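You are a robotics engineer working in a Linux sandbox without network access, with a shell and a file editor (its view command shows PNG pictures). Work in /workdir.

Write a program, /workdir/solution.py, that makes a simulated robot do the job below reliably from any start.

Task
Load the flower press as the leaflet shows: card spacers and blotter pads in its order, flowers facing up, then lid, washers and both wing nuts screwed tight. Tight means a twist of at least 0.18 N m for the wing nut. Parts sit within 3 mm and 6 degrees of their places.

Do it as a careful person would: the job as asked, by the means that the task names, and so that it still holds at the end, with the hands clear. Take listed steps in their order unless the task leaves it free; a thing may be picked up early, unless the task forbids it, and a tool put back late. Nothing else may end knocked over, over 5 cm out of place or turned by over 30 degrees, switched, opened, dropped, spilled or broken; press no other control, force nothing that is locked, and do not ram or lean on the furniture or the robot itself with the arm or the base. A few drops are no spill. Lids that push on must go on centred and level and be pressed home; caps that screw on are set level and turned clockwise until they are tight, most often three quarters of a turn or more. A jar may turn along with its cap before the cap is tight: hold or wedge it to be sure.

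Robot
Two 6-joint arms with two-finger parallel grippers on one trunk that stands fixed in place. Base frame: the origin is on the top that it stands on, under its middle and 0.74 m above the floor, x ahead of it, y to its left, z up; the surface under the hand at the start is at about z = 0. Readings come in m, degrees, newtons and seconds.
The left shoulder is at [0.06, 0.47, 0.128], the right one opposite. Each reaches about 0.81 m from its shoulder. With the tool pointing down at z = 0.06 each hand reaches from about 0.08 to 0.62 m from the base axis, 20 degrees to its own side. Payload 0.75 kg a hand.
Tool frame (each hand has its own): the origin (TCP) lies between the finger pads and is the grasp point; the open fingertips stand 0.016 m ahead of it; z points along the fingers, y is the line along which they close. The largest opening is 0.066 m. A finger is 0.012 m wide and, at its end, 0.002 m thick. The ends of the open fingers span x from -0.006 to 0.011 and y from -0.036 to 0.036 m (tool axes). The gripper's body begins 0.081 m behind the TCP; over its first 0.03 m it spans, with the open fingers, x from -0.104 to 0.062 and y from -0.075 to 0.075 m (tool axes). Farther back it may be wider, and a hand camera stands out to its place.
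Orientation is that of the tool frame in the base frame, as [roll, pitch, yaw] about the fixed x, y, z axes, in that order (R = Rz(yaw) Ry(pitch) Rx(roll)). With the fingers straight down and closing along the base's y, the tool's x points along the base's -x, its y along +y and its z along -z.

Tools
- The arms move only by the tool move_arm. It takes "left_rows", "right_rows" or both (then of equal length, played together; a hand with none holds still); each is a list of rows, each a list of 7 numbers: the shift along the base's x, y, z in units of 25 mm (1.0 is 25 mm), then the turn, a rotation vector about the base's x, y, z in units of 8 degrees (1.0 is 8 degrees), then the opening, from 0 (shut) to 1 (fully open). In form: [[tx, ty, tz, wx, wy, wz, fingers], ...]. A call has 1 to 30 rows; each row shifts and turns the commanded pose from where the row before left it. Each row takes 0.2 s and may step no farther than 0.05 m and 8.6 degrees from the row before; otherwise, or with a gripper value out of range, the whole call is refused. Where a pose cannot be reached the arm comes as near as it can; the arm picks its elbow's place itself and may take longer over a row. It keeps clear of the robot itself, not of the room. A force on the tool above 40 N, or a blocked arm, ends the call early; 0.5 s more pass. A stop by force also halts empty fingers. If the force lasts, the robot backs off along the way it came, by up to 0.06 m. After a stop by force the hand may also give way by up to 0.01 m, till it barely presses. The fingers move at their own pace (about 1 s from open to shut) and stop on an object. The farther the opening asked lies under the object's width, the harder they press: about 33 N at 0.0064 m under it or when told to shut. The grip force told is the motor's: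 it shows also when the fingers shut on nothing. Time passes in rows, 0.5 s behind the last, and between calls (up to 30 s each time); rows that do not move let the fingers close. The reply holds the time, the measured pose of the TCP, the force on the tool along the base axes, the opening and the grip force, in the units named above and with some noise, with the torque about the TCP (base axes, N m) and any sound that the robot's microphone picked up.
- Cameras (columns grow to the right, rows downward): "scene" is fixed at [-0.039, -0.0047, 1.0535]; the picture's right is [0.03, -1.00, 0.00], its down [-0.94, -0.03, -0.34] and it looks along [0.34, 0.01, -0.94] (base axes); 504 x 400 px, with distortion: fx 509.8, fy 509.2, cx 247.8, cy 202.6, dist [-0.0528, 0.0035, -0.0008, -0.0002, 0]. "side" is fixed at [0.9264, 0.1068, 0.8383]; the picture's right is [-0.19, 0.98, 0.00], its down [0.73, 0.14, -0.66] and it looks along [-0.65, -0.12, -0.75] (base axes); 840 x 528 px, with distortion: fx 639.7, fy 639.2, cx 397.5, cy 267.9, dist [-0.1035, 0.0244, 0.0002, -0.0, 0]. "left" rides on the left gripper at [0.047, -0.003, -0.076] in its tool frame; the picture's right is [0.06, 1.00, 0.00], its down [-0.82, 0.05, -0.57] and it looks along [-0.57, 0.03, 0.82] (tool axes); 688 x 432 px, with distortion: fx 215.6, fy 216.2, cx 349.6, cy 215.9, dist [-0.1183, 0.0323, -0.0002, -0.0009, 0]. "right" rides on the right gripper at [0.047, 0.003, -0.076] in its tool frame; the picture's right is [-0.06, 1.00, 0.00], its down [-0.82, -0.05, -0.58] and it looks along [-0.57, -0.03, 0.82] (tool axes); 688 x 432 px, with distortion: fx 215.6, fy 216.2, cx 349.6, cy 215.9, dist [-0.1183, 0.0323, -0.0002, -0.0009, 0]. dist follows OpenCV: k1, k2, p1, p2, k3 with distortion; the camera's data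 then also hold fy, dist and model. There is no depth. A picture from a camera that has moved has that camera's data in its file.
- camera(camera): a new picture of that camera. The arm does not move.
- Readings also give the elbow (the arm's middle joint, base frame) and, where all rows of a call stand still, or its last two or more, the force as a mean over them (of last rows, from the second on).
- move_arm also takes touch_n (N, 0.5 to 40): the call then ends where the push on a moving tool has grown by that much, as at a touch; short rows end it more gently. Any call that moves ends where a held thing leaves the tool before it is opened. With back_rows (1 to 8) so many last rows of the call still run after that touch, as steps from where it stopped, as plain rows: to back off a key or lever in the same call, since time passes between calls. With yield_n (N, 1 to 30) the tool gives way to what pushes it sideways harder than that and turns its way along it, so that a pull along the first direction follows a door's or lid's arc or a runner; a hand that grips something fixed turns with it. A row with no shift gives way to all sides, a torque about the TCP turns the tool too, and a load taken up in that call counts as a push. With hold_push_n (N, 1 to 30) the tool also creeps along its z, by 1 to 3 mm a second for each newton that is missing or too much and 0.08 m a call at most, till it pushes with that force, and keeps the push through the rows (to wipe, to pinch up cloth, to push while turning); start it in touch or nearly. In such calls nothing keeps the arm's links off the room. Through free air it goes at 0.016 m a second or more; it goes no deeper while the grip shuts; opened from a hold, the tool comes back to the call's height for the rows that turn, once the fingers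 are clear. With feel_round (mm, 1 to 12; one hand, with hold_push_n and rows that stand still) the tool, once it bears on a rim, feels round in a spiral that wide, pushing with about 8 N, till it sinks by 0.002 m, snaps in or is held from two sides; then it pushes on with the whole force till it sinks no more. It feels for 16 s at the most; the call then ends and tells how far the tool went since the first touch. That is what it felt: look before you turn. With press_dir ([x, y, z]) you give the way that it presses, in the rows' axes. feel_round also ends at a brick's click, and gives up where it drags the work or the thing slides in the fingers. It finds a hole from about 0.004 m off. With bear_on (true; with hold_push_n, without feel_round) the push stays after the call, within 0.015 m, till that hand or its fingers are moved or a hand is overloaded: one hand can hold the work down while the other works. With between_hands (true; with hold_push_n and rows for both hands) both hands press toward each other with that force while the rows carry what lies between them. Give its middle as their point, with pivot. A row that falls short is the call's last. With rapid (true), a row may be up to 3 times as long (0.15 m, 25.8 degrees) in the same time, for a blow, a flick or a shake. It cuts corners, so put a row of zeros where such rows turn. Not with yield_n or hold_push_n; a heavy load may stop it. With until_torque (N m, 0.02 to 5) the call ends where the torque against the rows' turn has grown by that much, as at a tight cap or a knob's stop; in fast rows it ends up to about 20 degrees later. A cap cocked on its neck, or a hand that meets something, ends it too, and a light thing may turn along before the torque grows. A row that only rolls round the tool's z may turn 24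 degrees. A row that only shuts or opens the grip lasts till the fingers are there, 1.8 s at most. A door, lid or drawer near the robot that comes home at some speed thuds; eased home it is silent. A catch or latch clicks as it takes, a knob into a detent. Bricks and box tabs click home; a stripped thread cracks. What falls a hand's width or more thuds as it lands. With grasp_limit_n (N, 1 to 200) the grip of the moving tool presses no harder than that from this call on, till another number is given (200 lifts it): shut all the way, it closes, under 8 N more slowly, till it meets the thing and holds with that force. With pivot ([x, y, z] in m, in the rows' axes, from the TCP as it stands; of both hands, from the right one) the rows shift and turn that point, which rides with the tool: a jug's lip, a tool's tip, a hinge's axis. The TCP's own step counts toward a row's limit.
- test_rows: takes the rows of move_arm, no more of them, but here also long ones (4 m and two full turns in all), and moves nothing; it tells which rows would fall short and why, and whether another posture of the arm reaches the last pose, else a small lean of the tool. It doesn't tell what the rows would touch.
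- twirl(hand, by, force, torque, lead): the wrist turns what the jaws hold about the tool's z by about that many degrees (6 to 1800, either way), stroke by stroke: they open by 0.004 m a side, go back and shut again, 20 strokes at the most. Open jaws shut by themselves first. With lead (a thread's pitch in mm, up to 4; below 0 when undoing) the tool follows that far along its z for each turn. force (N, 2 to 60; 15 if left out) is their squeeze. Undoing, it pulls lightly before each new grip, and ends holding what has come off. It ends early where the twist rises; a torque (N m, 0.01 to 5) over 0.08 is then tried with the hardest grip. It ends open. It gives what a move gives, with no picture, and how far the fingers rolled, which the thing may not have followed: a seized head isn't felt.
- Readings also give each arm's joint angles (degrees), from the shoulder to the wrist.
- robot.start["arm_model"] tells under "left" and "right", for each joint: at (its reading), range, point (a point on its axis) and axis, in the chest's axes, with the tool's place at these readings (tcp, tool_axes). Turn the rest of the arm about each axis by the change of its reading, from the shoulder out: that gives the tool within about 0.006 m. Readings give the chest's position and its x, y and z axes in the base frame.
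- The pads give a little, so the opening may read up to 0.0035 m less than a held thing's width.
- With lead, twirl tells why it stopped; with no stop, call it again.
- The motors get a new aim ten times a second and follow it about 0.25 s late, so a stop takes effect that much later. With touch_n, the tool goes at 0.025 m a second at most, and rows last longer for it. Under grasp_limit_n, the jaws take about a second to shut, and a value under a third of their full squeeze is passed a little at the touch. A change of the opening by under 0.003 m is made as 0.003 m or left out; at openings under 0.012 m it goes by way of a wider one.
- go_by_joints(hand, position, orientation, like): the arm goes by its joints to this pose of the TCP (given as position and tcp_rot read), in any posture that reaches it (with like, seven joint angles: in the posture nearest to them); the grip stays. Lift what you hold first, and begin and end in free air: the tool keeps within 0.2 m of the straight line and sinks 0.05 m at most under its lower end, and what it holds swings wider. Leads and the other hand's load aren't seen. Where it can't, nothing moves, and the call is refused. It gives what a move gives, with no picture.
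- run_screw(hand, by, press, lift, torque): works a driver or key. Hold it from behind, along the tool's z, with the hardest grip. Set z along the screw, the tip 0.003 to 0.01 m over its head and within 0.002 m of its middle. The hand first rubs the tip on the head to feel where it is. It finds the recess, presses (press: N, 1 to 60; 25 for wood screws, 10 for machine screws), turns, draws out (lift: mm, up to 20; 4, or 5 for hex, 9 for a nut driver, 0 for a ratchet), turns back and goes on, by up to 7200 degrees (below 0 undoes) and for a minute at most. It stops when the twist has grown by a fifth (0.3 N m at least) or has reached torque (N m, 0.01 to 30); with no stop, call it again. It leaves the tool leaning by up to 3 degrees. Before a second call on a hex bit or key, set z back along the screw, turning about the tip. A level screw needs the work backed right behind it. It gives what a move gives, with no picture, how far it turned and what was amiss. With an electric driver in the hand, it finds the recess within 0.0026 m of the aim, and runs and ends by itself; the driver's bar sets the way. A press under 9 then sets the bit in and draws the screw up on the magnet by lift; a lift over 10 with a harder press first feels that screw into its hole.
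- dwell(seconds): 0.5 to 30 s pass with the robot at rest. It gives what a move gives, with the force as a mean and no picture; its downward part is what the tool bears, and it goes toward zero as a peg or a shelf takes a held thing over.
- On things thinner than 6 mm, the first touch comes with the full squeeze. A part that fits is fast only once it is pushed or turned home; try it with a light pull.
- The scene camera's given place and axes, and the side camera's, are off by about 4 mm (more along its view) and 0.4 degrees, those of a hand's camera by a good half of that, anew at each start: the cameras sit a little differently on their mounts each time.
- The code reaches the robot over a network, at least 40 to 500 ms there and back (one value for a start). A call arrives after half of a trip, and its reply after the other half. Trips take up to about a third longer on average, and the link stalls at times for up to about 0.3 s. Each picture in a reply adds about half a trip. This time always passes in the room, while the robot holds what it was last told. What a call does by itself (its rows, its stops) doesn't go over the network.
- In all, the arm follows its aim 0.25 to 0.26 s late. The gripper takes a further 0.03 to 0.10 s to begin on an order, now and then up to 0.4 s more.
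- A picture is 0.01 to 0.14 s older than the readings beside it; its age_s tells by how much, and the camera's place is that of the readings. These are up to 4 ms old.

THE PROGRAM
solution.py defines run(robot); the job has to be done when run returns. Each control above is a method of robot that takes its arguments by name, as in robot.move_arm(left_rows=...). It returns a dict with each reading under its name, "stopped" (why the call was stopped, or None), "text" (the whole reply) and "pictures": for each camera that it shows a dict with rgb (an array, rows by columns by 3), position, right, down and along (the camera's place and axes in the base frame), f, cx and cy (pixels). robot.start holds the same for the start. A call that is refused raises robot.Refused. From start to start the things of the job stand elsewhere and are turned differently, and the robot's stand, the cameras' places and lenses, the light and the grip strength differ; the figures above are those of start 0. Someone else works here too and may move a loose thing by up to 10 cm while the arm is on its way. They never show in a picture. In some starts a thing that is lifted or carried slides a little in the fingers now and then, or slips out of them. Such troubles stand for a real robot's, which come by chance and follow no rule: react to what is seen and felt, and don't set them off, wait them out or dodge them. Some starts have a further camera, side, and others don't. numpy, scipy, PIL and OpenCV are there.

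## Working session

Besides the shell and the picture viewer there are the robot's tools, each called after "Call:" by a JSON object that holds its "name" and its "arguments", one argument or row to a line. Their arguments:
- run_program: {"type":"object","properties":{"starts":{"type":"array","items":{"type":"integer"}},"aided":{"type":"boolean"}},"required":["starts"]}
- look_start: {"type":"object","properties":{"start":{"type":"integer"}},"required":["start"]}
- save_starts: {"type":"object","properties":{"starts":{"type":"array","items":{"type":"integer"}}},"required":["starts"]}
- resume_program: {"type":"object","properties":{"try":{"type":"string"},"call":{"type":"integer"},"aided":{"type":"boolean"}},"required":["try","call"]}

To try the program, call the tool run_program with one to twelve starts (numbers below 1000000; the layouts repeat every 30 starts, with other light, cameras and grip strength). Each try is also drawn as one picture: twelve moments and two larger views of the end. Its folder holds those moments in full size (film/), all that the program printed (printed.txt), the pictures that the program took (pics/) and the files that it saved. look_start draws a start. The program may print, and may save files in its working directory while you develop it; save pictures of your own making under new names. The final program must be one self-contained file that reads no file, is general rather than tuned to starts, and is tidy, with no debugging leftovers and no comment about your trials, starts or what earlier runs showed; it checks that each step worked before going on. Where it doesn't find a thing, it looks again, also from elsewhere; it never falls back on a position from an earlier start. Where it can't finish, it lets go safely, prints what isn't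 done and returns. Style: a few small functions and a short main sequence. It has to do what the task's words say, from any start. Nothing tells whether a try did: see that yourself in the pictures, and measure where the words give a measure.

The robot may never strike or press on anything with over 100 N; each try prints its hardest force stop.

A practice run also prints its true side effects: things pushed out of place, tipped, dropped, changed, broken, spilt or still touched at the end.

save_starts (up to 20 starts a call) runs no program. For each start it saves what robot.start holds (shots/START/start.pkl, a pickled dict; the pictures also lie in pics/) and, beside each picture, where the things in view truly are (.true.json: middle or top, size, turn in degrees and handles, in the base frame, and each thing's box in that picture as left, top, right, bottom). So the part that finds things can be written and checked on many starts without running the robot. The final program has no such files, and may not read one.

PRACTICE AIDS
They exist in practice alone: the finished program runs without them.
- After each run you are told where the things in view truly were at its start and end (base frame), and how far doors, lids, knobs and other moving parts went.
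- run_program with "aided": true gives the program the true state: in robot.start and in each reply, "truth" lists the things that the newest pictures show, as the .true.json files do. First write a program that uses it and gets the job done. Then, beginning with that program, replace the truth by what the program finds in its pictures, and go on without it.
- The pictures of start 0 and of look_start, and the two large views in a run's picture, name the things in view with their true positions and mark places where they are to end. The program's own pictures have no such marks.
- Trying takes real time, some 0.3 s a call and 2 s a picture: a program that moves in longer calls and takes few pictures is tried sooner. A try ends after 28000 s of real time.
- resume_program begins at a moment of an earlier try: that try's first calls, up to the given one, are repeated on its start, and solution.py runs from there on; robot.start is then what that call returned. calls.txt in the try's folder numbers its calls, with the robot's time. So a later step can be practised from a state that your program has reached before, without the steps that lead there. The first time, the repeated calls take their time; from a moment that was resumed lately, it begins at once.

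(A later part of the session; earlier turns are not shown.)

```bash
cd /workdir; cat src/h_nuts.py; cat an/natural.py
```

```text
# ---------------------------------------------------------------- setting the nuts upright

# Ways to get at a lying nut, each with a rank of its roughness. Pinches and cages: the turn from the
# line of the wings, and the pads' height on the nut. Leans: how far, and to which side of the hand.
PINCHES = [(off, height, rank + abs(off) / 18) for off in (0, -20, 20)
           for height, rank in ((0.012, 0.0), (0.009, 0.6), (0.007, 1.6))]
CAGES = [(90 + off, 0.009, abs(off) / 12) for off in (0, -15, 15)]
LEANS = [(0, 0, 0.0)] + [(lean, toward, lean / 10 + lean * abs(np.sin(np.radians(toward))) / 3)
                         for lean in (8, 15, 22, 30) for toward in (0, 180, 30, 150, -30, -150)]


class HeldNut(Held):
    """A wing nut between the fingers."""

    def __init__(self, arm, where):
        self.arm, self.origin = arm, arm.tool()
        self.relative, self.bottom = inverse(arm.camera()) @ where, 0.0

    def measure(self, view):
        guess, axes = view.pose @ self.relative, self.arm.tool(view.q)[:3, :3]
        seen = [Silhouette(view, carry(guess, NUT_MIDDLE))]
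        best, fit = fit_nut(seen, guess, np.r_[0.002, 0.001, 0.0001, 0.004, 0.004, 0.1], axes=axes)
        log("in hand", fit, gap(best, guess) * 1e3)
        if fit < 0.8:
            pivot = pose(carry(guess, NUT_GRIP), axes)
            guesses = [pivot @ turn(Y, swing) @ turn(Z, spin) @ inverse(pivot) @ guess
                       for swing in range(-100, 101, 20) for spin in range(-45, 46, 15)]
            for T in sorted(guesses, key=lambda T: -seen[0].overlap(T))[:3]:
                other, other_fit = fit_nut(seen, T, np.r_[0.004, 0.002, 0.001, 0.2, 0.2, 0.2], axes=axes)
                log("in hand, wider", other_fit, gap(other, guess) * 1e3)
                if other_fit > fit + 0.04:
                    best, fit = other, other_fit
        if fit > 0.65:
            self.relative = inverse(view.pose) @ best
        view.hide(carry(view.pose @ self.relative, NUT_POINTS))
        return fit > 0.65


def look_for_nuts(world, arm):
    """Take a picture and note where it shows loose nuts."""
    view = world.look(arm)
    hide_kit(world, view, world.fastened)
    for place, area in brass_spots(world, view):
        others = [known for known in world.nuts if np.linalg.norm(known[:2] - place[:2]) > 0.018]
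        if area > 2e-4 or len(others) == len(world.nuts):
            world.nuts = others + [place]
    log("nuts", [p * 1e3 for p in world.nuts])
    return view


def nuts_apart_from(world, place):
    return [other for other in world.nuts if np.linalg.norm(other[:2] - place[:2]) > 0.018]


def seek_nuts(world):
    """Look from one place after another till the loose nuts are known, or at least one."""
    for lookouts in (NUT_LOOKOUTS[:2], NUT_LOOKOUTS[2:]):
        for arm, lookout in product((world.busy, world.arm(-world.busy.side)), lookouts):
            if len(world.nuts) + len(world.fastened) < 2 and visit(world, arm, lookout):
                look_for_nuts(world, arm)
    if not world.nuts:
        raise Failed("no wing nut is to be seen")


def next_nut(world, side):
    """The place of the nut to be used next: one on the lid, else the one nearest to this side."""
    seek_nuts(world)
    return max(world.nuts, key=lambda place: (place[2] > world.top(), place[1] * side))


def on_level(T, level):
    """The tool, raised or lowered till its open fingertips touch this level."""
    tips = [[PAD_MIDDLE + x, y, FINGERTIP] for x in (-0.0055, 0.0055) for y in (-0.02, 0.02)]
    return shifted(T, (level - carry(T, tips)[:, 2].min()) * Z)


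def tip_grasps(arm, nut, level):
    """Tool poses on a nut's wing tips from which it can be set upright, best first."""
    wings, grip = nut[:3, 0], carry(nut, NUT_GRIP)
    yaw = heading(wings) + 90
    if slant(nut) < 20:
        usual = heading(grip - arm.points[0]) + 60
        for flip in (0, 180):
            yield downward(grip, usual + wrap(yaw - usual, 180) + flip) @ pose([-0.001, 0, 0.007 - FINGERTIP])
        return
    yaw += 180 * (abs(wrap(yaw - heading(nut[:3, 2]))) > 90)
    rise = np.degrees(np.arcsin(wings[2])) * np.sign(wings @ downward(grip, yaw)[:3, 1])
    for lean in np.arange(np.clip(slant(nut) - 90, 0, 20), slant(nut) - 108, -4):
        T = downward(grip, yaw) @ turn(X, np.clip(rise, -15, 15) - rise) @ turn(Y, lean)
        yield on_level(T @ pose([-0.001, 0, 0.002 - FINGERTIP]), level)


def rough_grasps(nut, level, ways, roughest=np.inf):
    """Tool poses with the fingers on either side of a nut, the least rough first."""
    yaw = heading(nut[:3, 0]) + 90
    ranked = sorted((way[2] + lean[2], *way[:2], *lean[:2]) for way, lean in product(ways, LEANS))
    for (rank, off, height, lean, toward), flip in product(ranked, (0, 180)):
        if rank < roughest:
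            T = turn(carry(turn(Z, yaw + off + toward), Y), lean) @ downward((0, 0, 0), yaw + off + flip)
            T = shifted(T, carry(nut, height * Z)) @ inverse(pad(0.002))
            yield on_level(T @ pose(across(T, nut).mean() * Y), level)


def across(T, nut):
    """From where to where the nut reaches along the line that the fingers close on."""
    places = carry(inverse(T) @ nut, NUT_POINTS)[:, 1]
    return np.array([places.min(), places.max()])


def with_room(arm, blocks, nut, grasps, moves=(), spare=0.009):
    """Those grasps that the hand has room and reach for, also after these moves: (grasp, opening, moved grasps)."""
    for T in grasps:
        opening, way = np.ptp(across(T, nut)) + spare, [move @ T for move in moves]
        points = hand_points(round(opening, 3))
        if all(clear(blocks, P, points) for P in (T, *way)) and arm.reaches(at_height(T, TRAVEL), T, *way):
            yield T, opening, way


def slides(arm, blocks, nut, level):
    """Shifts, each with a turn after it, that bring a hemmed-in nut to where it is easy to take."""
    middle = carry(nut, NUT_MIDDLE)
    for distance, spin, direction in product((0.02, 0.035, 0.05), (0, 45, -45, 90, -90), range(0, 360, 45)):
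        shift = pose(distance * carry(turn(Z, direction), X))
        turned = shift @ pose(middle) @ turn(Z, spin) @ pose(-middle)
        end = resting_nut(np.r_[carry(turned, middle)[:2], level], heading(nut[:3, 2]) + spin + 90, 98, 0)
        way = [shifted(nut, share * shift[:3, 3]) for share in (0.5, 1)]
        if all(clear(blocks, shifted(T, 0.002 * Z), NUT_POINTS) for T in (*way, end)):
            if any(with_room(arm, blocks, end, islice(tip_grasps(arm, end, level), 4), spare=0.022)):
                yield shift, turned


def nut_plans(world, arm, nut):
    """What the hand can do with a nut, best first: take it, brush its wing off an edge, cage and slide it."""
    middle = carry(nut, NUT_MIDDLE)
    blocks, level = obstacles(world, nuts_apart_from(world, middle)), ground(world, middle)
    down = -np.sign(nut[2, 0]) * nut[:3, 0]
    if abs(down[2]) > 0.33 and ground(world, middle - 0.02 * down) > level:
        brush = pose(0.025 * unit(down * [1, 1, 0]))
        yield from with_room(arm, blocks, nut, rough_grasps(nut, BOARD_TOP + 0.001, PINCHES), [brush])
    yield from with_room(arm, blocks, nut, tip_grasps(arm, nut, level))
    yield from with_room(arm, blocks, nut, rough_grasps(nut, level, PINCHES, 1.6))
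    cages = [plan[0] for plan in islice(with_room(arm, blocks, nut, rough_grasps(nut, level, CAGES)), 6)]
    for moves in slides(arm, blocks, nut, level) if cages else ():
        yield from with_room(arm, blocks, nut, cages, moves)
    yield from with_room(arm, blocks, nut, rough_grasps(nut, level, PINCHES))
    raise Failed("there is no room to grasp a wing nut")


def lookout_on(arm, place):
    """A pose from which the hand's camera looks down on place."""
    away = unit((np.array([0.33, 0.25 * arm.side, 0]) - place) * [1, 1, 0])
    for distance, tilt in ((0.0, 10), (0.03, 16), (0.06, 22), (0.09, 22)):
        for yaw in (0, 50, -50):
            T = downward(np.r_[place[:2], TRAVEL + 0.005] + distance * away, heading(away) + yaw, tilt)
            q = arm.solve(T)
            if q is not None and q[2] < np.radians(140):
                return T
    raise Failed(f"the {arm.name} hand cannot look at {place.round(3)}")


def reach_nut(world, arm, place):
    """Bring the open fingers down round the nut at about this place; its pose and the plan for it."""
    take_turn(world, arm)
    world.nuts = nuts_apart_from(world, place)
    travel(arm, lookout_on(arm, place), opening=FULL_OPENING)
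    views, nut = [look_for_nuts(world, arm)], None
    near = [other for other in world.nuts if np.linalg.norm(other[:2] - place[:2]) < 0.03]
    if not near:
        raise Failed("the wing nut is not where it was")
    place = min(near, key=lambda other: np.linalg.norm(other - place))
    for height in (0.04, 0.014, None):
        nut, fit = locate_nut(world, views, place, nut)
        place = carry(nut, NUT_MIDDLE)
        log("nut", place * 1e3, "tilt", slant(nut), "axis", heading(nut[:3, 2]), "roll", np.degrees(np.arcsin(nut[2, 0])), "fit", fit, nutz())
        if fit < (0.6 if len(views) > 1 else 0.4):
            raise Failed("the wing nut cannot be made out")
        grasp, opening, slide = next(nut_plans(world, arm, nut))
        if height:
            travel(arm, at_height(grasp, min(grasp[2, 3] + height, TRAVEL)), opening=opening, speed=0.12)
            views.append(look_for_nuts(world, arm))
    log("grasp yaw", heading(grasp[:3, 1]) - 90, "lean", 180 - slant(grasp), "opening", opening)
    travel(arm, shifted(grasp, 0.006 * Z), opening=opening, speed=0.06)
    arm.settle(shifted(grasp, 0.006 * Z), within=(0.0012, 0.001, 1.0), tries=4)
    arm.go(shifted(grasp, -0.0015 * (slant(nut) > 20 and not slide) * Z), speed=0.03, learn=0)
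    world.nuts = nuts_apart_from(world, place)
    return nut, grasp, opening, slide


def pick_nut(world, arm, place):
    """Take the nut at about this place by its wing tips, or slide it into the open; whether it is taken.

    The fingers never shut on its hub, for it would wedge on the one between its wings.
    """
    nut, grasp, opening, slide = reach_nut(world, arm, place)
    if slide:
        arm.grip(CAGE if opening < NUT_SPAN + 0.003 else opening)
        log("gripped nut", arm.width, "slide", gap(slide[-1], grasp) * 1e3)
        arm.go(*slide, speed=0.04, learn=0)
        world.nuts.append(carry(slide[-1] @ inverse(grasp) @ nut, NUT_MIDDLE))
        let_go(arm, opening + 0.004)
        log("RESULT", nutz())
        return False
    arm.grip(NUT_SPAN - 0.008)
    arm.rest()
    log("gripped nut", arm.width, gap(grasp, arm.tool()) * 1e3, arm.force)
    if arm.width < NUT_SPAN - 0.005:
        raise Failed("the fingers have missed the wing nut")
    offset = carry(inverse(arm.tool()), carry(grasp, [0, 0, FINGERTIP]))[1]
    arm.held = HeldNut(arm, shifted(nut, -offset * arm.tool()[:3, 1]))
    arm.go(shifted(arm.tool(), 0.02 * Z), at_height(arm.tool(), TRAVEL), speed=0.1, opening=0.0, learn=0)
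    check_hold(world, arm)
    log("holding", untwist(arm.held.frame())[:3] * 1e3, "tilt", 180 - slant(arm.held.frame()), nutz())
    return True


def over(held, rotation, spot):
    """The tool's pose with this rotation at which the held nut hangs just above spot."""
    nut = rotation @ held.frame()
    lowest = np.r_[carry(nut, NUT_MIDDLE)[:2], carry(nut, NUT_POINTS)[:, 2].min() - 0.001]
    return shifted(rotation, spot - lowest)


def lid_poses(world, arm, side):
    """Tool poses that set the held nut on the lid, so nearly upright that it falls on its base."""
    wings, _, axis = arm.held.frame()[:3, :3].T
    upright = np.degrees(np.arctan2(axis[0], -axis[2]))
    if abs(upright) > 30 and (abs(wings[1]) < 0.9 or arm.width < NUT_SPAN - 0.006):
        return
    places = side * np.array([0.03, 0.022, 0.01, -0.025])
    tilts = np.clip(upright, -76, 66) - np.sign(upright) * np.arange(0, 15, 4)
    for along, tilt, yaw in product(places, tilts, (90, 40, 30, 50, 105)):
        spot = carry(at_height(world.studs.pose, world.top()), along * Y)
        T = over(arm.held, downward((0, 0, 0), -(yaw + 180 * (tilt > 0)) * arm.side, tilt), spot)
        if slant(T @ arm.held.frame()) < 32:
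            yield T


def table_poses(world, arm):
    """Tool poses that lay the held nut on the open table, its wings toward the hand that is to take it."""
    taker = -arm.side if arm.side in world.fastened else arm.side
    places = (0.12, 0.19, 0.05, 0.26) if taker == arm.side else (0.04, 0.0, -0.03)
    for direction, y in product((90, 45, 135, 0, -90), places):
        spot = np.array([world.middle[0] + BOARD_AHEAD - BOARD_SIZE[0] / 2 - 0.045, y * taker, 0])
        turned = turn(Z, direction * taker - heading(arm.held.pose()[:3, 2]))
        if all(np.linalg.norm(other[:2] - spot[:2]) > 0.06 for other in world.nuts):
            yield over(arm.held, turned @ pose(rotation=arm.tool()[:3, :3]), spot)


def set_nut_down(world, arm, side):
    """Set the held nut upright on the lid, or else lay it where it is easier to take."""
    opening = max(arm.width + 0.012, 2 * np.abs(carry(arm.held.frame(), NUT_POINTS)[:, 1]).max() + 0.008)
    blocks, points = obstacles(world, world.nuts), np.r_[hand_points(opening), hand_points(arm.width)]
    for T in [*lid_poses(world, arm, side), *table_poses(world, arm)]:
        above = at_height(T, TRAVEL + 0.0007 * (180 - slant(T)))
        if clear(blocks, shifted(T, 0.002 * Z), points) and arm.reaches(above, T):
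            break
    else:
        raise Failed("there is no room to put a wing nut down")
    spot = carry(T @ arm.held.frame(), NUT_MIDDLE) * [1, 1, 0]
    spot[2] = ground(world, spot)
    log("set down", spot * 1e3, "lean", 180 - slant(T), "nut", slant(T @ arm.held.frame()), np.degrees(arm.solve(T)))
    arm.go(above, speed=0.17)
    check_hold(world, arm)
    T = over(arm.held, pose(rotation=T[:3, :3]), spot)
    arm.go(shifted(T, 0.008 * Z), speed=0.08)
    arm.settle(shifted(T, 0.008 * Z), within=(0.002, 0.001, 1.5), tries=3)
    arm.go(shifted(T, -0.002 * Z), speed=0.02, learn=0)
    log("down", gap(T, arm.tool()) * 1e3, arm.force, slant(arm.held.pose()))
    world.nuts.append(spot + 0.007 * Z)
    let_go(arm, opening, above[2, 3])
__name__='x'
exec(open('/workdir/an/load.py').read())
import time
log=lambda *a:None
w=load_state(glob.glob('runs/021_start6/state_nut_order*')[0]); w.nuts=[]; w.fastened=[]
Arm.reaches=lambda s,*g: all((q:=s.solve(T)) is not None and q[2]<np.radians(146) for T in g)
w.present=[]
def place_kit(b):
    w.stack[0].pose=pose([b[0],b[1],BASE_TOP]); w.studs.pose=pose([b[0],b[1],STUD_TOP]); w.middle=np.array([b[0],b[1],0])
def true_nut(t,edge):
    c=np.array(t['centre']); best=None
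    for roll in np.arange(-40,40.1,1):
      for sgn in (1,):
        T=turn(Z,t['yaw'])@turn(X,t['tilt'])@turn(Z,roll)
        T=turn(Z,t['yaw']-heading(T[:3,0]))@T
        T=shifted(T,c-carry(T,NUT_MIDDLE)); P=carry(T,NUT_POINTS)
        g=np.where(P[:,0]>edge+.001,.012,0)
        e=abs((P[:,2]-g).min())+1e-6*abs(roll)
        if t['tilt']==115: e+=abs(roll)
        if t['tilt']==98: e+=abs(abs(roll)-15)
        if best is None or e<best[0]: best=e,T,roll
    return best[1],best[2]
rng=np.random.default_rng(0)
def kind(T,N):
    R=inverse(N)@T@pad(0.002)
    return '%.0f/%.0f/%.0f,%.0f'%(wrap(heading(T[:3,1])-heading(N[:3,0]),180),180-slant(T),R[0,3]*1e3,R[2,3]*1e3)
if __name__=='x' and len(sys.argv)>1:
  for n in map(int,sys.argv[1:]):
    things=json.load(open(f'/workdir/shots/{n}/pics/000_scene.true.json'))
    things=things if isinstance(things,list) else things.get('things',things)
    b=[t for t in things if t['name']=='press base'][0]['centre']; place_kit(b)
    for t in [t for t in things if t['name']=='wing nut']:
        N,roll=true_nut(t,b[0]-.105); out=[]; t0=time.time()
        for arm in w.arms:
            if arm.distance(N[:3,3])>.535: continue
            out.append(arm.name[0]+':')
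            for dx in (-.0015,0,.0015):
                try: T,o,sl=next(nut_plans(w,arm,shifted(N,dx*X))); out.append(kind(T,shifted(N,dx*X))+'o%.0f'%(o*1e3)+('>%.0f,%.0f,%.0f'%(*gap(sl[0],T)[:2]*1e3,np.degrees(gap(sl[-1],T)[5])) if sl else ''))
                except Failed: out.append('X')
        print(n,np.round((np.array(t['centre'])-[b[0]-.105,b[1],0])*1e3)[:2],t['yaw'],t['tilt'],roll,' '.join(out),'%.1fs'%(time.time()-t0))
```

```bash
cd /workdir; cat src/a_base.py src/b_arm.py
```

```text
"""Load the flower press: spacers and pads in the leaflet's order, lid, washers, wing nuts.

The hand cameras find the parts and, in the same filter, calibrate the arms. Every part is
measured again in the fingers before it is set on the studs.
"""
from contextlib import suppress
from functools import cache
from itertools import islice, product

import cv2
import numpy as np
from scipy.linalg import block_diag
from scipy.ndimage import binary_fill_holes
from scipy.optimize import least_squares
from scipy.spatial.transform import Rotation

# Sizes of the kit (m).
BOARD_SIZE, BOARD_TOP, BOARD_AHEAD, RAILS_AT = (0.31, 0.84), 0.012, 0.05, (0.246, 0.334)
PLATE_SIZE, HOLE_AT, HOLE_RADIUS = (0.048, 0.17), 0.07, 0.004
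RACK_TOP, BASE_TOP, STUD_TOP = 0.020, 0.026, 0.085
WASHER_RADIUS, WASHER_BORE = 0.011, 0.0033
HUB = [(0.0074, 0.0), (0.0056, 0.0087)]
WING = np.array([(5.6, 1.4), (12, 4), (16.7, 10.4), (16.8, 15.3), (14, 18.2), (11.3, 18), (8.8, 15.5),
                 (4.5, 7.6)]) / 1000
WING_HALF, NUT_SPAN = 0.0012, 0.0335
NUT_MIDDLE, NUT_GRIP = np.array([0, 0, 0.009]), np.array([0, 0, 0.0128])
NUT_RESTS = [(115, 0), (98, 15), (98, -15), (80, 35), (80, -35), (0, 0)]
STOCK = {"base": 1, "lid": 1, "pink": 1, "blue": 1, "yellow": 1, "green": 1, "washer": 2, "card": 5}
NAMES = {"base": "press base", "lid": "lid", "card": "card spacer", "washer": "washer",
         **{colour: colour + " blotter pad" for colour in ("pink", "blue", "yellow", "green")}}
THICKNESS = {"card": 0.004, "washer": 0.004, "lid": 0.010, "base": 0.014, "pad": 0.0038}

# Colours relative to the board's, as log(red/green) and log(blue/green): in plain light, and paled by
# glare; then the brightness, as log(green).
PALETTE = {
    "card": ((0.46, -0.52), (0.40, -0.46), 0.0), "pink": ((0.50, 0.14), (0.29, 0.06), 0.35),
    "blue": ((-0.27, 0.21), (-0.22, 0.02), 0.5), "yellow": ((0.16, -0.88), (0.03, -0.54), 0.72),
    "green": ((-0.23, -0.40), (-0.18, -0.32), 0.57), "wood": ((0.24, -0.44), (0.10, -0.34), 0.54),
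    "table": ((0.12, -0.22), (0.06, -0.17), 0.49), "white": ((0.09, -0.10), (0.0, -0.03), 0.75),
    "board": ((0.0, 0.0), (0.01, -0.01), 0.0),
}

# The gripper (m) and the joints (rad).
FULL_OPENING, FINGERTIP, PAD_MIDDLE = 0.066, 0.016, 0.003
FRICTION = np.radians([0.20, 0.65, 0.30, 0.10, 0.10, 0.20])
SAG = np.radians([0.0, -0.11, -0.095, 0.0, 0.0, 0.0])
JOINT_ROOM = np.radians([(-62, 75.5), (-100, 67), (20, 158), (-172, 172), (15, 123), (-170, 170)])
TRAVEL, EMPTY, WIDE, NARROW, CAGE = 0.125, 0.004, 0.046, 0.019, 0.0145
WRIST_END, WING_PLAY, WRIST_FRICTION, PITCH, TIGHT, TRIES = 160, 41, 0.05, 0.001, 0.18, 6
X, Y, Z = np.eye(3)

ORDER = ["card", "pink", "card", "blue", "card", "yellow", "card", "green", "card", "lid"]
# Where a hand looks from: ahead of the press, beside it on its own side, height, yaw, tilt.
LOOKOUTS = [(0.06, 0.15, 0.21, 90, 35), (0.02, 0.15, 0.19, 120, 35), (0.11, 0.15, 0.19, 90, 33),
            (0.12, 0.27, 0.15, 90, 20), (0.02, 0.29, 0.20, 0, 15), (0.02, 0.15, 0.20, -60, 15),
            (-0.05, 0.05, 0.16, 20, 5)]
MORE_LOOKOUTS = [(0.02, 0.12, 0.22, 60, 20), (0.06, 0.06, 0.17, 90, 22), (0.14, 0.29, 0.13, 90, 25),
                 (0.05, 0.42, 0.20, 90, 33), (-0.12, 0.20, 0.17, 90, 10), (-0.07, 0.12, 0.15, -20, 5),
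                 (0.03, 0.36, 0.16, -60, 15)]
NUT_LOOKOUTS = [(-0.04, 0.07, 0.16, 20, 5), (-0.02, 0.24, 0.17, -20, 12), (0.06, 0.10, 0.17, 90, 15),
                (0.08, 0.30, 0.15, 90, 15), (-0.12, 0.20, 0.17, 90, 10)]


class Failed(Exception):
    """A step that could not be done."""


# ---------------------------------------------------------------- poses

def pose(position=(0, 0, 0), rotation=np.eye(3)):
    T = np.eye(4)
    T[:3, :3], T[:3, 3] = rotation, position
    return T


def inverse(T):
    return pose(-T[:3, :3].T @ T[:3, 3], T[:3, :3].T)


def carry(T, points):
    return np.asarray(points) @ T[:3, :3].T + T[:3, 3]


def twist(x):
    """The pose for a shift and a rotation vector."""
    return pose(x[:3], cv2.Rodrigues(np.array(x[3:], float))[0])


def untwist(T):
    return np.r_[T[:3, 3], Rotation.from_matrix(T[:3, :3]).as_rotvec()]


def gap(goal, T):
    """Shift and rotation vector that lead from T to goal, in the base's axes."""
    return np.r_[goal[:3, 3] - T[:3, 3], Rotation.from_matrix(goal[:3, :3] @ T[:3, :3].T).as_rotvec()]


def adjoint(T):
    """Turns a small twist in the frame T into one in the frame that T is given in."""
    R, p = T[:3, :3], T[:3, 3]
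    return np.block([[R, np.cross(p, R.T).T], [np.zeros((3, 3)), R]])


def turn(axis, degrees):
    return twist(np.r_[0, 0, 0, np.radians(degrees) * np.asarray(axis, float)])


def shifted(T, shift):
    return pose(shift) @ T


def at_height(T, height):
    return shifted(T, (height - T[2, 3]) * Z)


def downward(position, yaw=0.0, tilt=0.0):
    """A tool pose pointing down; a positive tilt brings the camera over the fingertips."""
    return pose(position) @ turn(Z, yaw) @ turn(Y, 180 + tilt)


def facing(T, yaw):
    """The tool's pose, swung about the vertical till it has this yaw."""
    return pose(T[:3, 3]) @ turn(Z, yaw + 90 - heading(T[:3, 1])) @ pose(rotation=T[:3, :3])


def heading(vector):
    return np.degrees(np.arctan2(vector[1], vector[0]))


def slant(T):
    """The angle between a frame's z axis and the vertical."""
    return np.degrees(np.arccos(np.clip(T[2, 2], -1, 1)))


def wrap(degrees, period=360):
    return (degrees + period / 2) % period - period / 2


def unit(v):
    return v / (np.linalg.norm(v, axis=-1, keepdims=True) + 1e-12)


def pad(depth):
    """The frame between the pads, that far behind the fingertips."""
    return pose([PAD_MIDDLE, 0, FINGERTIP - depth])


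def thickness(kind):
    return THICKNESS.get(kind, THICKNESS["pad"])


def stored_height(kind):
    """The height of a part's top face where the kit holds it ready."""
    return BASE_TOP if kind == "base" else RACK_TOP + thickness(kind)

# ---------------------------------------------------------------- arms

class Arm:
    """One arm: its kinematics, their calibration, and moves that allow for joint friction."""

    MOVING = [0, 1, 3, 4, 5, 6]
    # Joint zeros, flex under gravity, camera mount, foot of the arm, link lengths.
    SIGMA = np.r_[[0.045] * 6, [0.001] * 2, [0.003] * 3, [0.004] * 3, [0.0015] * 3, [0.004] * 3,
                  [0.0006] * 2]

    def __init__(self, robot, name):
        start = robot.start
        model = start["arm_model"][name]
        chest = pose(start["chest position"], np.array(start["chest axes"]).T)
        self.robot, self.name, self.side = robot, name, 1 if name == "left" else -1
        self.zero = np.radians(model["at"])[self.MOVING]
        self.points = carry(chest, np.array(model["point"])[self.MOVING])
        self.axes = unit(np.array(model["axis"])[self.MOVING]) @ chest[:3, :3].T
        self.home = chest @ pose(model["tcp"], Rotation.from_matrix(np.array(model["tool_axes"]).T).as_matrix())
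        self.nominal_mount = inverse(self.home) @ camera_pose(start["pictures"][name])
        self.calibration = np.zeros(len(self.SIGMA))
        self.bias, self.lead = np.zeros(6), np.zeros(6)
        self.opening, self.held, self.grey = FULL_OPENING, None, None
        self.note(start)
        self.command = self.chain(self.q)[0]

    def chain(self, q, stretch=(0, 0)):
        """The tool's pose, its Jacobian and the joints' places at these angles."""
        T, axes, points = np.eye(4), [], []
        for j, (axis, point, angle) in enumerate(zip(self.axes, self.points, q - self.zero)):
            if j in (2, 4):
                T = T @ pose(unit(point - self.points[j // 2]) * stretch[j // 4])
            axes.append(T[:3, :3] @ axis)
            points.append(T[:3, :3] @ point + T[:3, 3])
            R = cv2.Rodrigues(axis * angle)[0]
            T = T @ pose(point - R @ point, R)
        T, axes, points = T @ self.home, np.array(axes), np.array(points)
        return T, np.vstack([np.cross(axes, T[:3, 3] - points).T, axes.T]), points

    def load(self, q):
        """The torque of gravity on shoulder and elbow, for 1 kg each at elbow, wrist and hand."""
        T, J, points = self.chain(q)
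        masses = np.array([points[2], points[4], carry(T, [0, 0, -0.11])])
        torque = [np.cross(masses - points[j], -9.8 * Z).sum(0) @ J[3:, j] for j in (1, 2)]
        return np.r_[0, torque, 0, 0, 0]

    def tool(self, q=None):
        """Where the tool truly is at these readings."""
        q, c = self.q if q is None else q, self.calibration
        flex = np.r_[0, c[6:8], 0, 0, 0] * self.load(q)
        return twist(c[14:20]) @ self.chain(q + c[:6] + flex, c[20:22])[0]

    def distance(self, point):
        return np.linalg.norm(point[:2] - self.points[0, :2])

    def wrist(self):
        """How far the hand is rolled clockwise, in degrees."""
        return np.degrees(self.q[5]) * np.sign(self.axes[5] @ self.home[:3, 2])

    def mount(self):
        return self.nominal_mount @ twist(self.calibration[8:14])

    def camera(self, q=None):
        return self.tool(q) @ self.mount()

    def camera_slopes(self, q):
        """The twist of the camera, in the base frame, for a change of each calibration value."""
        _, J, points = self.chain(q + self.calibration[:6])
        joints = np.vstack([np.cross(points, J[3:].T).T, J[3:]])
        links = np.vstack([unit(points[[2, 4]] - points[[1, 2]]).T, np.zeros((3, 2))])
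        return np.hstack([joints, (joints * self.load(q))[:, 1:3], adjoint(self.camera(q)), np.eye(6), links])

    def solve(self, goal, q=None):
        """The readings at which the tool is truly at goal, or None if it is out of reach."""
        if q is None:
            wrist = carry(goal, [0, 0, -0.2]) - self.points[0]
            q = np.radians([heading(wrist) * self.axes[0, 2], 10, 90, 0, 80, 0])
            for _ in range(12):
                T, J, _ = self.chain(q)
                error = np.r_[goal[:3, 3] - T[:3, 3], 0.3 * np.cross(T[:3, 2], goal[:3, 2])]
                J = np.vstack([J[:3], 0.3 * (J[3:] - np.outer(T[:3, 2], T[:3, 2] @ J[3:]))])
                q = q + np.clip(np.linalg.solve(J.T @ J + 1e-3 * np.eye(6), J.T @ error), -0.4, 0.4)
            if q[4] < 0:
                q[3:5] = q[3] + np.pi, -q[4]
            T, J, _ = self.chain(q)
            q[3], q[5] = wrap(q[3], 2 * np.pi), gap(goal, T)[3:] @ J[3:, 5]
        for _ in range(25):
            error = gap(goal, self.tool(q))
            if np.abs(error).max() < 2e-5:
                return q if np.all((JOINT_ROOM[:, 0] < q) & (q < JOINT_ROOM[:, 1])) else None
            J = self.chain(q)[1]
            q = q + np.clip(np.linalg.solve(J.T @ J + 1e-6 * np.eye(6), J.T @ error), -0.3, 0.3)
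        return None

    def note(self, reply):
        """Take over the readings of a reply."""
        name = self.name
        q = np.radians(reply[name + "_joint angles"])[self.MOVING]
        read = pose(reply[name + "_position"],
                    Rotation.from_euler("xyz", reply[name + "_tcp_rot"], degrees=True).as_matrix())
        T, J, _ = self.chain(q)
        weight = 1 / np.r_[[1e-4] * 3, [8e-4] * 3] ** 2
        self.q = q + np.linalg.solve(J.T @ (J * weight[:, None]) + np.eye(6) / 8e-4 ** 2,
                                     J.T @ (weight * gap(read, T)))
        self.width, self.squeeze = reply[name + "_width"], reply[name + "_gripper_force"]
        self.force, self.torque = np.array(reply[name + "_force"]), np.array(reply[name + "_torque"])

    def rows(self, commands):
        """The rows of move_arm that lead through these commanded poses."""
        rows = []
        for last, T in zip([self.command, *commands], commands):
            step = gap(T, last)
            only_roll = np.linalg.norm(step[3:]) - abs(step[3:] @ last[:3, 2]) < 1e-9
            count = int(max(np.linalg.norm(step[:3]) / 0.048,
                            np.degrees(np.linalg.norm(step[3:])) / (23 if only_roll else 8.4))) + 1
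            row = np.r_[step[:3] / 0.025, np.degrees(step[3:]) / 8] / count
            rows += [row.tolist() + [float(np.clip(self.opening / FULL_OPENING, 0, 1))]] * count
        return rows

    def send(self, commands, **options):
        """Play commanded poses; whether a nut that the fingers push round ended the move."""
        rows = self.rows(commands)
        for first in range(0, len(rows), 30):
            reply = self.robot.move_arm(**{self.name + "_rows": rows[first:first + 30]}, **options)
            self.note(reply)
            if "out of reach" in reply["text"]:
                self.resync()
                raise Failed(f"the {self.name} arm has no room to move there")
            if reply["stopped"]:
                self.command = self.chain(self.q + SAG * self.load(self.q) + self.bias)[0]
                if "torque grew" in reply["stopped"] or ("left the tool" in reply["stopped"] and not self.held):
                    return True
                raise Failed(reply["stopped"].split(";")[0])
        self.command = commands[-1]
        return False

    def reaches(self, *goals):
        """Whether the tool can go through goals; where the elbow is folded, the robot is asked."""
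        stops = [self.solve(T) for T in goals]
        if any(q is None for q in stops):
            return False
        if max(q[2] for q in stops) < np.radians(145):
            return True
        stops = [self.q] + [q + np.radians([0, 0, 1.5, 0, 0, 0]) for q in stops]
        path = [self.chain(q)[0] for a, b in zip(stops, stops[1:]) for q in np.linspace(a, b, 30 // len(goals))[1:]]
        steps = [gap(T, last) for last, T in zip([self.command, *path], path)]
        rows = [np.r_[step[:3] / 0.025, np.degrees(step[3:]) / 8, 0.7].tolist() for step in steps]
        return "short" not in self.robot.test_rows(**{self.name + "_rows": rows})["text"]

    def follow(self, path, rest=1, learn=0.0):
        """Lead the joints along path, each ahead of its aim by its friction."""
        commands, last = [], self.q
        for i, q in enumerate(path):
            ahead = path[min(i + 1, len(path) - 1)]
            self.lead = np.clip(self.lead + (ahead - last) / np.radians(0.07), -1, 1)
            aim = q + SAG * self.load(q) + self.bias + FRICTION * self.lead
            commands.append(self.chain(aim)[0])
            last = q
        self.send(commands + commands[-1:] * rest)
        self.bias = self.bias + learn * np.clip(path[-1] - self.q, -0.03, 0.03)

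    def route(self, goals, speed):
        """Joint angles, one set a row, on straight lines through goals, easing in at the last."""
        path, q, T = [], self.q, self.tool()
        for goal in goals:
            near = np.linalg.norm(gap(goal, T)[3:]) < 0.5
            end = self.solve(goal, q) if near else None
            end = self.solve(goal) if end is None else end
            if end is None:
                raise Failed(f"the {self.name} hand cannot reach {goal[:3, 3].round(3)}")
            shift = goal[:3, 3] - T[:3, 3]
            rows = max(np.linalg.norm(shift) / (0.2 * speed), np.abs(end - q).max() / np.radians(7.5))
            parts = np.linspace(0, 1, int(rows) + 2)[1:]
            if goal is goals[-1] and rows > 1:
                parts = np.sin(np.linspace(0, np.pi / 2, int(1.35 * rows) + 2)[1:])
            for part in parts:
                between = q + part * (end - q)
                straight = self.solve(pose(T[:3, 3] + part * shift, self.tool(between)[:3, :3]), between)
                path.append(between if straight is None else straight)
            q, T = end, goal
        return path

    def go(self, *goals, speed=0.17, opening=None, learn=0.7):
        """Move the tool through goals."""
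        if opening is not None:
            self.opening = opening
        self.follow(self.route(goals, speed), learn=learn)

    def settle(self, goal, frame=np.eye(4), within=(0.0007, 0.001, 1.0), tries=6):
        """Correct until frame, which rides on the tool, is at goal: sideways, in height, in degrees."""
        for attempt in range(tries + 1):
            error = gap(goal, self.tool() @ frame)
            sizes = np.linalg.norm(error[:2]), abs(error[2]), np.degrees(np.linalg.norm(error[3:]))
            if np.all(np.array(sizes) < within):
                return True
            if attempt < tries:
                self.go(goal @ inverse(frame), speed=0.04, learn=0.6)
        return False

    def peck(self, goal, rise=0.007, touching=False):
        """Come down on goal from above, the same way each time, and learn from the error."""
        top, end = self.solve(shifted(goal, rise * Z), self.q), self.solve(goal, self.q)
        if top is None or end is None:
            raise Failed(f"the {self.name} hand cannot reach {goal[:3, 3].round(3)}")
        aside = np.radians([0.5, 0, 0, 0.7, 0, 0.7])
        path = [top + k * aside for k in (0, 0, 1, 0.5, 0.15, 0)]
        self.follow(path + [top + k * (end - top) for k in (0.25, 0.5, 0.7, 0.87, 1)], rest=0)
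        error = gap(goal, self.tool()) * ([1, 1, 0, 0, 0, 0] if touching else 1)
        self.bias = self.bias + 0.65 * np.linalg.solve(self.chain(self.q)[1], error)

    def roll(self, degrees, step, opening, shift=np.zeros(3), **options):
        """Set the fingers, then turn the hand about its own axis, clockwise if positive."""
        self.opening, start = opening, shifted(self.command, shift)
        angles = np.linspace(0, degrees, int(abs(degrees) / step) + 2)
        return self.send([start @ turn(Z, angle) for angle in (*angles, degrees)], **options)

    def rest(self):
        """Wait till the arm stands still."""
        for _ in range(4):
            before = self.q
            self.note(self.robot.dwell(seconds=0.5))
            if np.abs(self.q - before).max() < np.radians(0.25):
                return

    def grip(self, opening):
        """Open or shut the fingers where the hand stands."""
        self.opening = opening
        self.send([self.command] * 2)
        if opening == 0:
            self.rest()

    def resync(self):
        """In free air, make the commanded pose a known one."""
        T = self.chain(self.q + SAG * self.load(self.q))[0]
        angles = Rotation.from_matrix(T[:3, :3]).as_euler("xyz", degrees=True)
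        like = np.insert(np.degrees(self.q), 2, 0.0)
        self.note(self.robot.go_by_joints(hand=self.name, position=T[:3, 3].tolist(),
                                          orientation=angles.tolist(), like=like.tolist()))
        self.command, self.bias = T, np.zeros(6)
```

```bash
cd /workdir; cat src/e_room.py src/f_nutsee.py src/i_screw.py src/z_main.py
```

```text
# ---------------------------------------------------------------- room for the hand

def board_pose(world):
    return world.stack[0].pose @ pose(BOARD_AHEAD * X)


def ground(world, point):
    """The height of the stack, the board or the table, whichever is under the point."""
    for T, size, top in ((world.studs.pose, PLATE_SIZE, world.top()), (board_pose(world), BOARD_SIZE, BOARD_TOP)):
        if np.all(np.abs(carry(inverse(T), point)[:2]) < np.array(size) / 2):
            return top
    return 0.0


def obstacles(world, nuts, wanted=None):
    """What stands on the table, as rounded blocks: pose, half width and length, radius, height."""
    board, press = board_pose(world), world.studs.pose
    blocks = [(pose(), (2, 2), 0, 0.0), (board, np.array(BOARD_SIZE) / 2, 0, BOARD_TOP),
              (press, np.array(PLATE_SIZE) / 2, 0.001, world.top()), (pose(), (0, 0), 0.045, 1.0)]
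    for side in (-1, 1):
        blocks += [(board @ pose(side * y * Y), (BOARD_SIZE[0] / 2, 0.004), 0, RACK_TOP) for y in RAILS_AT]
        blocks += [(board @ pose([0.08, side * 0.044, 0]), (0.072, 0.004), 0, RACK_TOP)]
        blocks += [(board @ pose([0.03, side * 0.147, 0]), (0, 0), 0.008, RACK_TOP)]
        blocks += [(press @ pose(side * 0.082 * Y), (0.034, 0.012), 0, RACK_TOP + 0.002)]
        radius, rise = (0.017, 0.01) if side in world.fastened else (0.004, 0)
        blocks += [(pose(world.stud(side)), (0, 0), radius, STUD_TOP + rise)]
    for part in world.present:
        if part.kind in NAMES and part not in (wanted, *world.stack):
            half = (0, 0) if part.kind == "washer" else np.array(PLATE_SIZE) / 2
            blocks += [(part.pose, half, WASHER_RADIUS * (part.kind == "washer"), part.pose[2, 3])]
    for arm in world.arms:
        blocks += [(pose(arm.points[0]), (0, 0), 0.055, 0.2), (pose(arm.points[0]), (0, 0), 0.095, 0.025)]
    return blocks + [(pose(place), (0, 0), 0.017, place[2] + 0.008) for place in nuts]


@cache
def hand_points(opening):
    """Points on the fingers, the gripper's body and its camera."""
    fingers = [[PAD_MIDDLE + a * (0.0055 + 0.3 * d), b * min(opening / 2 + c * (0.002 + 0.45 * d), 0.075), FINGERTIP - d]
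               for d in np.arange(0, 0.1, 0.004) for a in (-1, 0, 1) for b in (-1, 1) for c in (0, 1)]
    body = [[x, y, z] for x in np.linspace(-0.104, 0.062, 17) for y in np.linspace(-0.075, 0.075, 16)
            for z in (-0.081, -0.111)]
    camera = [[x, y, z] for x, z in ((0.045, -0.07), (0.066, -0.062), (0.073, -0.072), (0.08, -0.083))
              for y in np.linspace(-0.022, 0.022, 5)]
    return np.array(fingers + body + camera)


def clear(blocks, T, points):
    """Whether the hand's points keep off the blocks; the fingertips alone may touch a top."""
    margins = 0.06 * (FINGERTIP - points[:, 2])
    points = carry(T, points)
    for where, half, radius, top in blocks:
        beside = np.linalg.norm(np.maximum(np.abs(carry(inverse(where), points)[:, :2]) - half, 0), axis=1)
        if np.any((beside < radius + margins + 0.002) & (points[:, 2] < top + margins - 0.0015)):
            return False
    return True

# ---------------------------------------------------------------- wing nuts in pictures

def nut_pieces():
    """The corners of the hub and of both wings. The frame lies in the hub's base, x along the wings."""
    hub = np.vstack([Part.circle(0, radius, 1, 14)[0] + height * Z for radius, height in HUB])
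    wing = np.array([[x, y, z] for x, z in WING for y in (-WING_HALF, WING_HALF)])
    return [hub, wing, wing * [-1, 1, 1]]


NUT_PIECES = nut_pieces()
NUT_POINTS = np.vstack(NUT_PIECES)


def brass(colour):
    """How surely each colour is that of brass, which pales where it is bright."""
    red, blue, bright = np.moveaxis(colour, -1, 0)
    return np.clip((-blue - 1.2 * red - 0.28) / 0.2, 0, 1) * (red > np.where(bright > 0.6, -0.06, 0.16))


class Silhouette:
    """The brass in a picture round a place, to be compared with a nut's outline."""

    def __init__(self, view, place, radius=0.028):
        self.view = view
        middle, distance = view.pixels(place), np.linalg.norm(view.pose[:3, 3] - place)
        self.scale = view.focal[0] / distance * 0.001
        steps = np.arange(-radius, radius, 0.001) * 1000 * self.scale
        grid = np.stack(np.meshgrid(steps, steps), -1) + middle
        seen = view.sample(cv2.GaussianBlur(brass(view.colour), (0, 0), 0.4 * self.scale), grid)
        seen = cv2.morphologyEx(seen, cv2.MORPH_CLOSE, disc(1))
        solid = binary_fill_holes(seen > 0.5)
        seen[cv2.erode(solid.astype(np.uint8), disc(1)) > 0] = 1
        keep = view.sample(view.hidden, grid, 1) == 0
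        keep &= np.linalg.norm(grid - middle, axis=2) < radius * 1000 * self.scale
        bright = view.sample(view.colour, grid)[..., 2]
        keep &= solid | (bright < max(np.percentile(bright, 70), 0.4) + 0.15)
        self.grid, self.seen = grid[keep].astype(np.float32), seen[keep]

    def drawn(self, T, blur=0.35):
        distance = np.full(len(self.grid), 1e3, np.float32)
        for piece in NUT_PIECES:
            hull = cv2.convexHull(self.view.pixels(carry(T, piece)).astype(np.float32))[:, 0]
            normals = unit((np.roll(hull, -1, 0) - hull)[:, ::-1] * np.float32([1, -1]))
            distance = np.minimum(distance, (self.grid @ normals.T - (hull * normals).sum(1)).max(1))
        return 0.5 - 0.5 * np.tanh(distance / (2 * blur * self.scale))

    def overlap(self, T):
        drawn = self.drawn(T)
        return np.minimum(drawn, self.seen).sum() / max(np.maximum(drawn, self.seen).sum(), 30)


def fit_nut(silhouettes, guess, spread, level=None, axes=np.eye(3)):
    """The nut's pose near guess; spread tells how far its middle may shift and turn along the axes."""
    middle = pose(carry(guess, NUT_MIDDLE), axes)

    def moved(x):
        T = middle @ twist(x * spread) @ inverse(middle) @ guess
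        return T if level is None else shifted(T, (level + x[2] * spread[2] - carry(T, NUT_POINTS)[:, 2].min()) * Z)

    def errors(x, blur):
        return np.concatenate([x] + [s.drawn(moved(x), blur) - s.seen for s in silhouettes])

    x = np.zeros(6)
    for blur in (1.0, 0.35):
        x = least_squares(lambda y: errors(y - 10, blur), x + 10, diff_step=0.003, max_nfev=8, xtol=1e-3).x - 10
    return moved(x), np.mean([s.overlap(moved(x)) for s in silhouettes])


def resting_nut(place, yaw, tilt, roll):
    """A nut with its middle over place, lying on the level of place."""
    T = turn(Z, yaw) @ turn(X, tilt) @ turn(Z, roll)
    lowest = carry(T, NUT_POINTS)[:, 2].min()
    return shifted(T, place - np.r_[carry(T, NUT_MIDDLE)[:2], lowest])


def press_corners(world, height):
    """The corners of the stack at this height."""
    x, y = np.array(PLATE_SIZE) / 2 + 0.001
    return carry(at_height(world.studs.pose, height), [[x, y, 0], [-x, y, 0], [-x, -y, 0], [x, -y, 0]])


def hide_kit(world, view, sides):
    """Hide what might pass for brass: the pads, the sides of the stack, the nuts on these sides' studs."""
    before, top = view.hidden, press_corners(world, world.top())
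    view.hide(np.r_[top, press_corners(world, BOARD_TOP)])
    lid = cv2.fillConvexPoly(np.zeros_like(before), np.clip(view.pixels(top), -3000, 3000).astype(np.int32), 1)
    view.hidden = np.where(lid, before, view.hidden)
    for part in world.present:
        if part not in world.stack and part.kind not in ("studs", "washer"):
            view.hide(carry(part.pose, part.points))
    for side in sides:
        view.hide(Part.circle(0, 0.017, 1, 12)[0] + world.stud(side) + 0.005 * Z)


def brass_spots(world, view):
    """The places of brass patches that have a nut's size, with the patches' areas."""
    mask = cv2.morphologyEx(((brass(view.colour) > 0.5) & (view.hidden == 0)).astype(np.uint8), cv2.MORPH_CLOSE, disc(2))
    _, _, stats, middles = cv2.connectedComponentsWithStats(mask)
    eye, spots = view.pose[:3, 3], []
    for area, middle in zip(stats[1:, 4], middles[1:]):
        ray, right, down = view.rays(middle + [[0, 0], [1, 0], [0, 1]])
        for level in (world.top(), BOARD_TOP, 0.0):
            distance = (level + 0.007 - eye[2]) / min(ray[2], -0.01)
            place = eye + distance * ray
            if ground(world, place) >= level:
                break
        area = area * np.linalg.norm(np.cross(right - ray, down - ray)) * distance ** 2
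        ahead = place[0] - world.middle[0]
        if ray[2] < -0.5 and 1e-4 < area < 9e-4 and -0.3 < ahead < 0.2 and abs(place[1]) < 0.6:
            spots.append((place, area))
    return spots


def locate_nut(world, views, place, known=None):
    """The pose of the nut that best explains the brass round place, and how well."""
    place = np.r_[place[:2], ground(world, place)]
    silhouettes = [Silhouette(view, place + 0.007 * Z) for view in views]
    guesses = [resting_nut(place, yaw, *rest) for rest in NUT_RESTS for yaw in range(0, 360, 20)]
    guesses = [centred(T, silhouettes[-1]) for T in guesses]
    guesses = sorted(guesses, key=lambda T: -sum(s.overlap(T) for s in silhouettes))[:4]
    guesses = guesses if known is None else [known] + guesses[:3]
    spread = np.array([0.004, 0.004, 0.0003, 0.05, 0.05, 0.3])
    nut, fit = max((fit_nut(silhouettes, T, spread, place[2]) for T in guesses), key=lambda found: found[1])
    if slant(nut) < 12:
        nut, fit = fit_nut(silhouettes, resting_nut(np.r_[carry(nut, NUT_MIDDLE)[:2], place[2]], heading(nut[:3, 0]), 0, 0),
                           spread * [1, 1, 1, 0.05, 0.05, 1], place[2])
    return nut, fit


def centred(T, silhouette):
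    """The nut, shifted level until its outline's middle is that of the brass."""
    view, drawn = silhouette.view, silhouette.drawn(T)
    near = silhouette.drawn(T, 8.0) > 0.25
    rays = view.rays([weights @ silhouette.grid / (weights.sum() + 1e-6) for weights in (drawn, silhouette.seen * near)])
    points = rays * (carry(T, NUT_MIDDLE)[2] - view.pose[2, 3]) / rays[:, 2:]
    return shifted(T, np.clip(points[1] - points[0], -0.01, 0.01))

# ---------------------------------------------------------------- screwing

def is_upright(arm):
    """Whether the nut is held by its wing tips with its axis along the fingers."""
    frame = arm.held.frame()
    return slant(frame) > 174 and abs(frame[1, 0]) > 0.95 and arm.width > NUT_SPAN - 0.004


def start_nut(world, side):
    """Get a nut upright into this side's hand, by way of the lid, and turn it on to the thread."""
    own = world.arm(side)
    for _ in range(8):
        place = next_nut(world, side)
        arm = own if own.distance(place) < (0.57 if place[2] > world.top() else 0.53) else world.arm(-side)
        if not pick_nut(world, arm, place):
            continue
        if arm is own and is_upright(arm):
            yaw = heading(world.stud(side) - arm.points[0]) + 150
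            set_on_stud(world, arm, side, lambda: downward((0, 0, 0), yaw), 0.0025)
            if not is_upright(arm):
                raise Failed("the wing nut has slid in the fingers")
            arm.held = None
            world.fastened.append(side)
            arm.roll(300, 15, 0.0)
            arm.grip(WIDE)
            return
        set_nut_down(world, arm, side)
    raise Failed("the wing nut does not come upright")


def nut_on_stud(world, arm, side):
    """The pose of the nut on this stud, seen from two sides, or from three if need be."""
    world.renew_studs(world.top() + THICKNESS["washer"])
    silhouettes, spread = [], np.r_[0.0015, 0.0015, 0.003, 0.01, 0.01, 0.3]
    for yaw in (-30, 60, 15):
        axis = world.stud(side)
        travel(arm, downward(axis + 0.04 * Z, heading(axis - arm.points[0]) + yaw), opening=WIDE, speed=0.1)
        view = world.look(arm)
        hide_kit(world, view, [])
        silhouettes.append(Silhouette(view, axis + 0.004 * Z))
        if len(silhouettes) > 1:
            guesses = [pose(axis - depth * Z) @ turn(Z, spin) for depth in (0.003, 0.009) for spin in range(0, 180, 15)]
            nut, fit = fit_nut(silhouettes, max(guesses, key=lambda T: sum(s.overlap(T) for s in silhouettes)), spread)
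            log("on stud", (nut[:3, 3] - axis) * 1e3, heading(nut[:3, 0]), "fit", fit, nutz())
            if fit > (0.7 if len(silhouettes) == 2 else 0.55):
                return nut
    world.fastened.remove(side)
    raise Failed("the wing nut has come off the stud")


def straddle(arm, nut):
    """Bring the open fingers down on either side of the wings; where the tool is to stay."""
    place = nut[:3, 3] + (0.005 + FINGERTIP) * Z
    yaw = heading(place - arm.points[0]) + 30
    goal = downward(place, yaw + wrap(heading(nut[:3, 0]) - yaw, 180))
    arm.go(shifted(goal, 0.008 * Z), opening=WIDE, speed=0.05)
    arm.settle(goal, within=(0.0015, 0.0015, 1.0))
    arm.lead = np.zeros(6)
    arm.follow([arm.q])
    return place


def draw_tight(arm, idle):
    """Turn on in small steps to the stroke's end; the torque, once it stays well above what counts as tight."""
    torques = [0.0]
    while arm.wrist() < WRIST_END - 4 and len(torques) < 40:
        arm.roll(7, 4, NARROW)
        torques.append(arm.torque[2] - idle)
        if min(torques[-2:]) > TIGHT + 0.08:
            log("tight", np.array(torques))
            return np.mean(torques[-2:])
    log("not tight", np.array(torques))
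    return None


def run_down(world, arm, place):
    """Push the wings round, half a turn a stroke, till the nut is tight; its torque.

    The fingers do not clamp the nut, so they cannot lift the press out of its holders.
    """
    idle, lowest = [WRIST_FRICTION], world.top() + THICKNESS["washer"] + 0.005 + FINGERTIP
    for _ in range(18):
        if arm.roll(WRIST_END - arm.wrist(), 22, NARROW, until_torque=0.1):
            log("seat", len(idle), arm.wrist(), (place - arm.tool()[:3, 3]) * 1e3, np.array(idle))
            torque = draw_tight(arm, np.median(idle))
            if torque:
                arm.roll(-20, 10, WIDE)
                return torque
        else:
            idle.append(arm.torque[2])
        place[2] = max(place[2] - PITCH / 2, lowest)
        log("stroke", (place - arm.tool()[:3, 3]) * 1e3, arm.width, arm.torque)
        arm.roll(-180 - WING_PLAY, 22, WIDE, shift=0.5 * (place - arm.tool()[:3, 3]))
    raise Failed("the wing nut does not get tight")


def fasten_nut(world, side):
    """Screw a wing nut tight on the stud at this side."""
    arm = world.arm(side)
    if side not in world.fastened:
        start_nut(world, side)
    take_turn(world, arm)
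    torque = run_down(world, arm, straddle(arm, nut_on_stud(world, arm, side)))
    let_go(arm, WIDE)
    arm.resync()
    if nut_on_stud(world, arm, side)[2, 3] > world.top() + THICKNESS["washer"] + 0.0045:
        raise Failed("the wing nut binds above its seat")
    world.tightened.append(side)
    print(f"The {arm.name} wing nut is tight at about {torque:.2f} N m.")


def nut_order(world):
    """The sides in the order in which they get their nuts.

    A hand sets a nut upright from its own end of the press, which has to be free for that.
    So the side that may need the other hand's help comes first.
    """
    seek_nuts(world)
    first = 1 if sum(place[1] for place in world.nuts) < 0 else -1
    return first, -first


# ---------------------------------------------------------------- the job

def back_off(world, arm):
    """After a setback: put back what the hand holds, open and lift it, and look round."""
    held, arm.held = arm.held, None
    arm.rest()
    if held and arm.width > EMPTY:
        travel(arm, shifted(held.origin, 0.003 * Z), speed=0.1, learn=0)
    if arm.width > EMPTY:
        arm.grip(np.clip(arm.width + 0.012, 0.036, FULL_OPENING))
    arm.follow([np.clip(arm.q, JOINT_ROOM[:, 0] + 0.02, JOINT_ROOM[:, 1] - 0.02)])
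    for height in (0.16, 0.14, TRAVEL):
        if arm.solve(at_height(arm.tool(), height), arm.q) is not None:
            arm.go(at_height(arm.tool(), height), speed=0.1, learn=0)
            break
    arm.resync()
    arm.grip(FULL_OPENING)
    if "washer" in to_be_fitted(world):
        world.look(arm, search=True)
    else:
        look_for_nuts(world, arm)


def persist(world, step, *arguments):
    """Do a step of the job, anew after each setback."""
    for attempt in range(TRIES):
        try:
            if attempt:
                back_off(world, world.busy)
            return step(world, *arguments)
        except (Failed, world.robot.Refused) as trouble:
            log("SETBACK", step.__name__, arguments, trouble)
            reason = trouble
    raise reason


def to_be_fitted(world):
    parts = [NAMES[kind] for kind in (*ORDER, "washer", "washer")]
    return parts[len(world.stack[1:]):] + ["wing nut"] * (2 - len(world.tightened))


def load_press(world):
    persist(world, find_press)
    for kind in ORDER:
        persist(world, stack_plate, kind)
    for side in (world.busy.side, -world.busy.side):
        persist(world, stack_washer, side)
    for side in persist(world, nut_order):
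        persist(world, fasten_nut, side)


def run(robot):
    world = World(robot)
    try:
        load_press(world)
        print("The press is loaded and screwed tight.")
    except (Failed, robot.Refused) as trouble:
        print(f"Not finished, as {trouble}. Not fitted or not tight: {', '.join(to_be_fitted(world))}.")
        with suppress(Failed, robot.Refused):
            back_off(world, world.busy)
    for arm in world.arms:
        with suppress(Failed, robot.Refused):
            park(arm)
```

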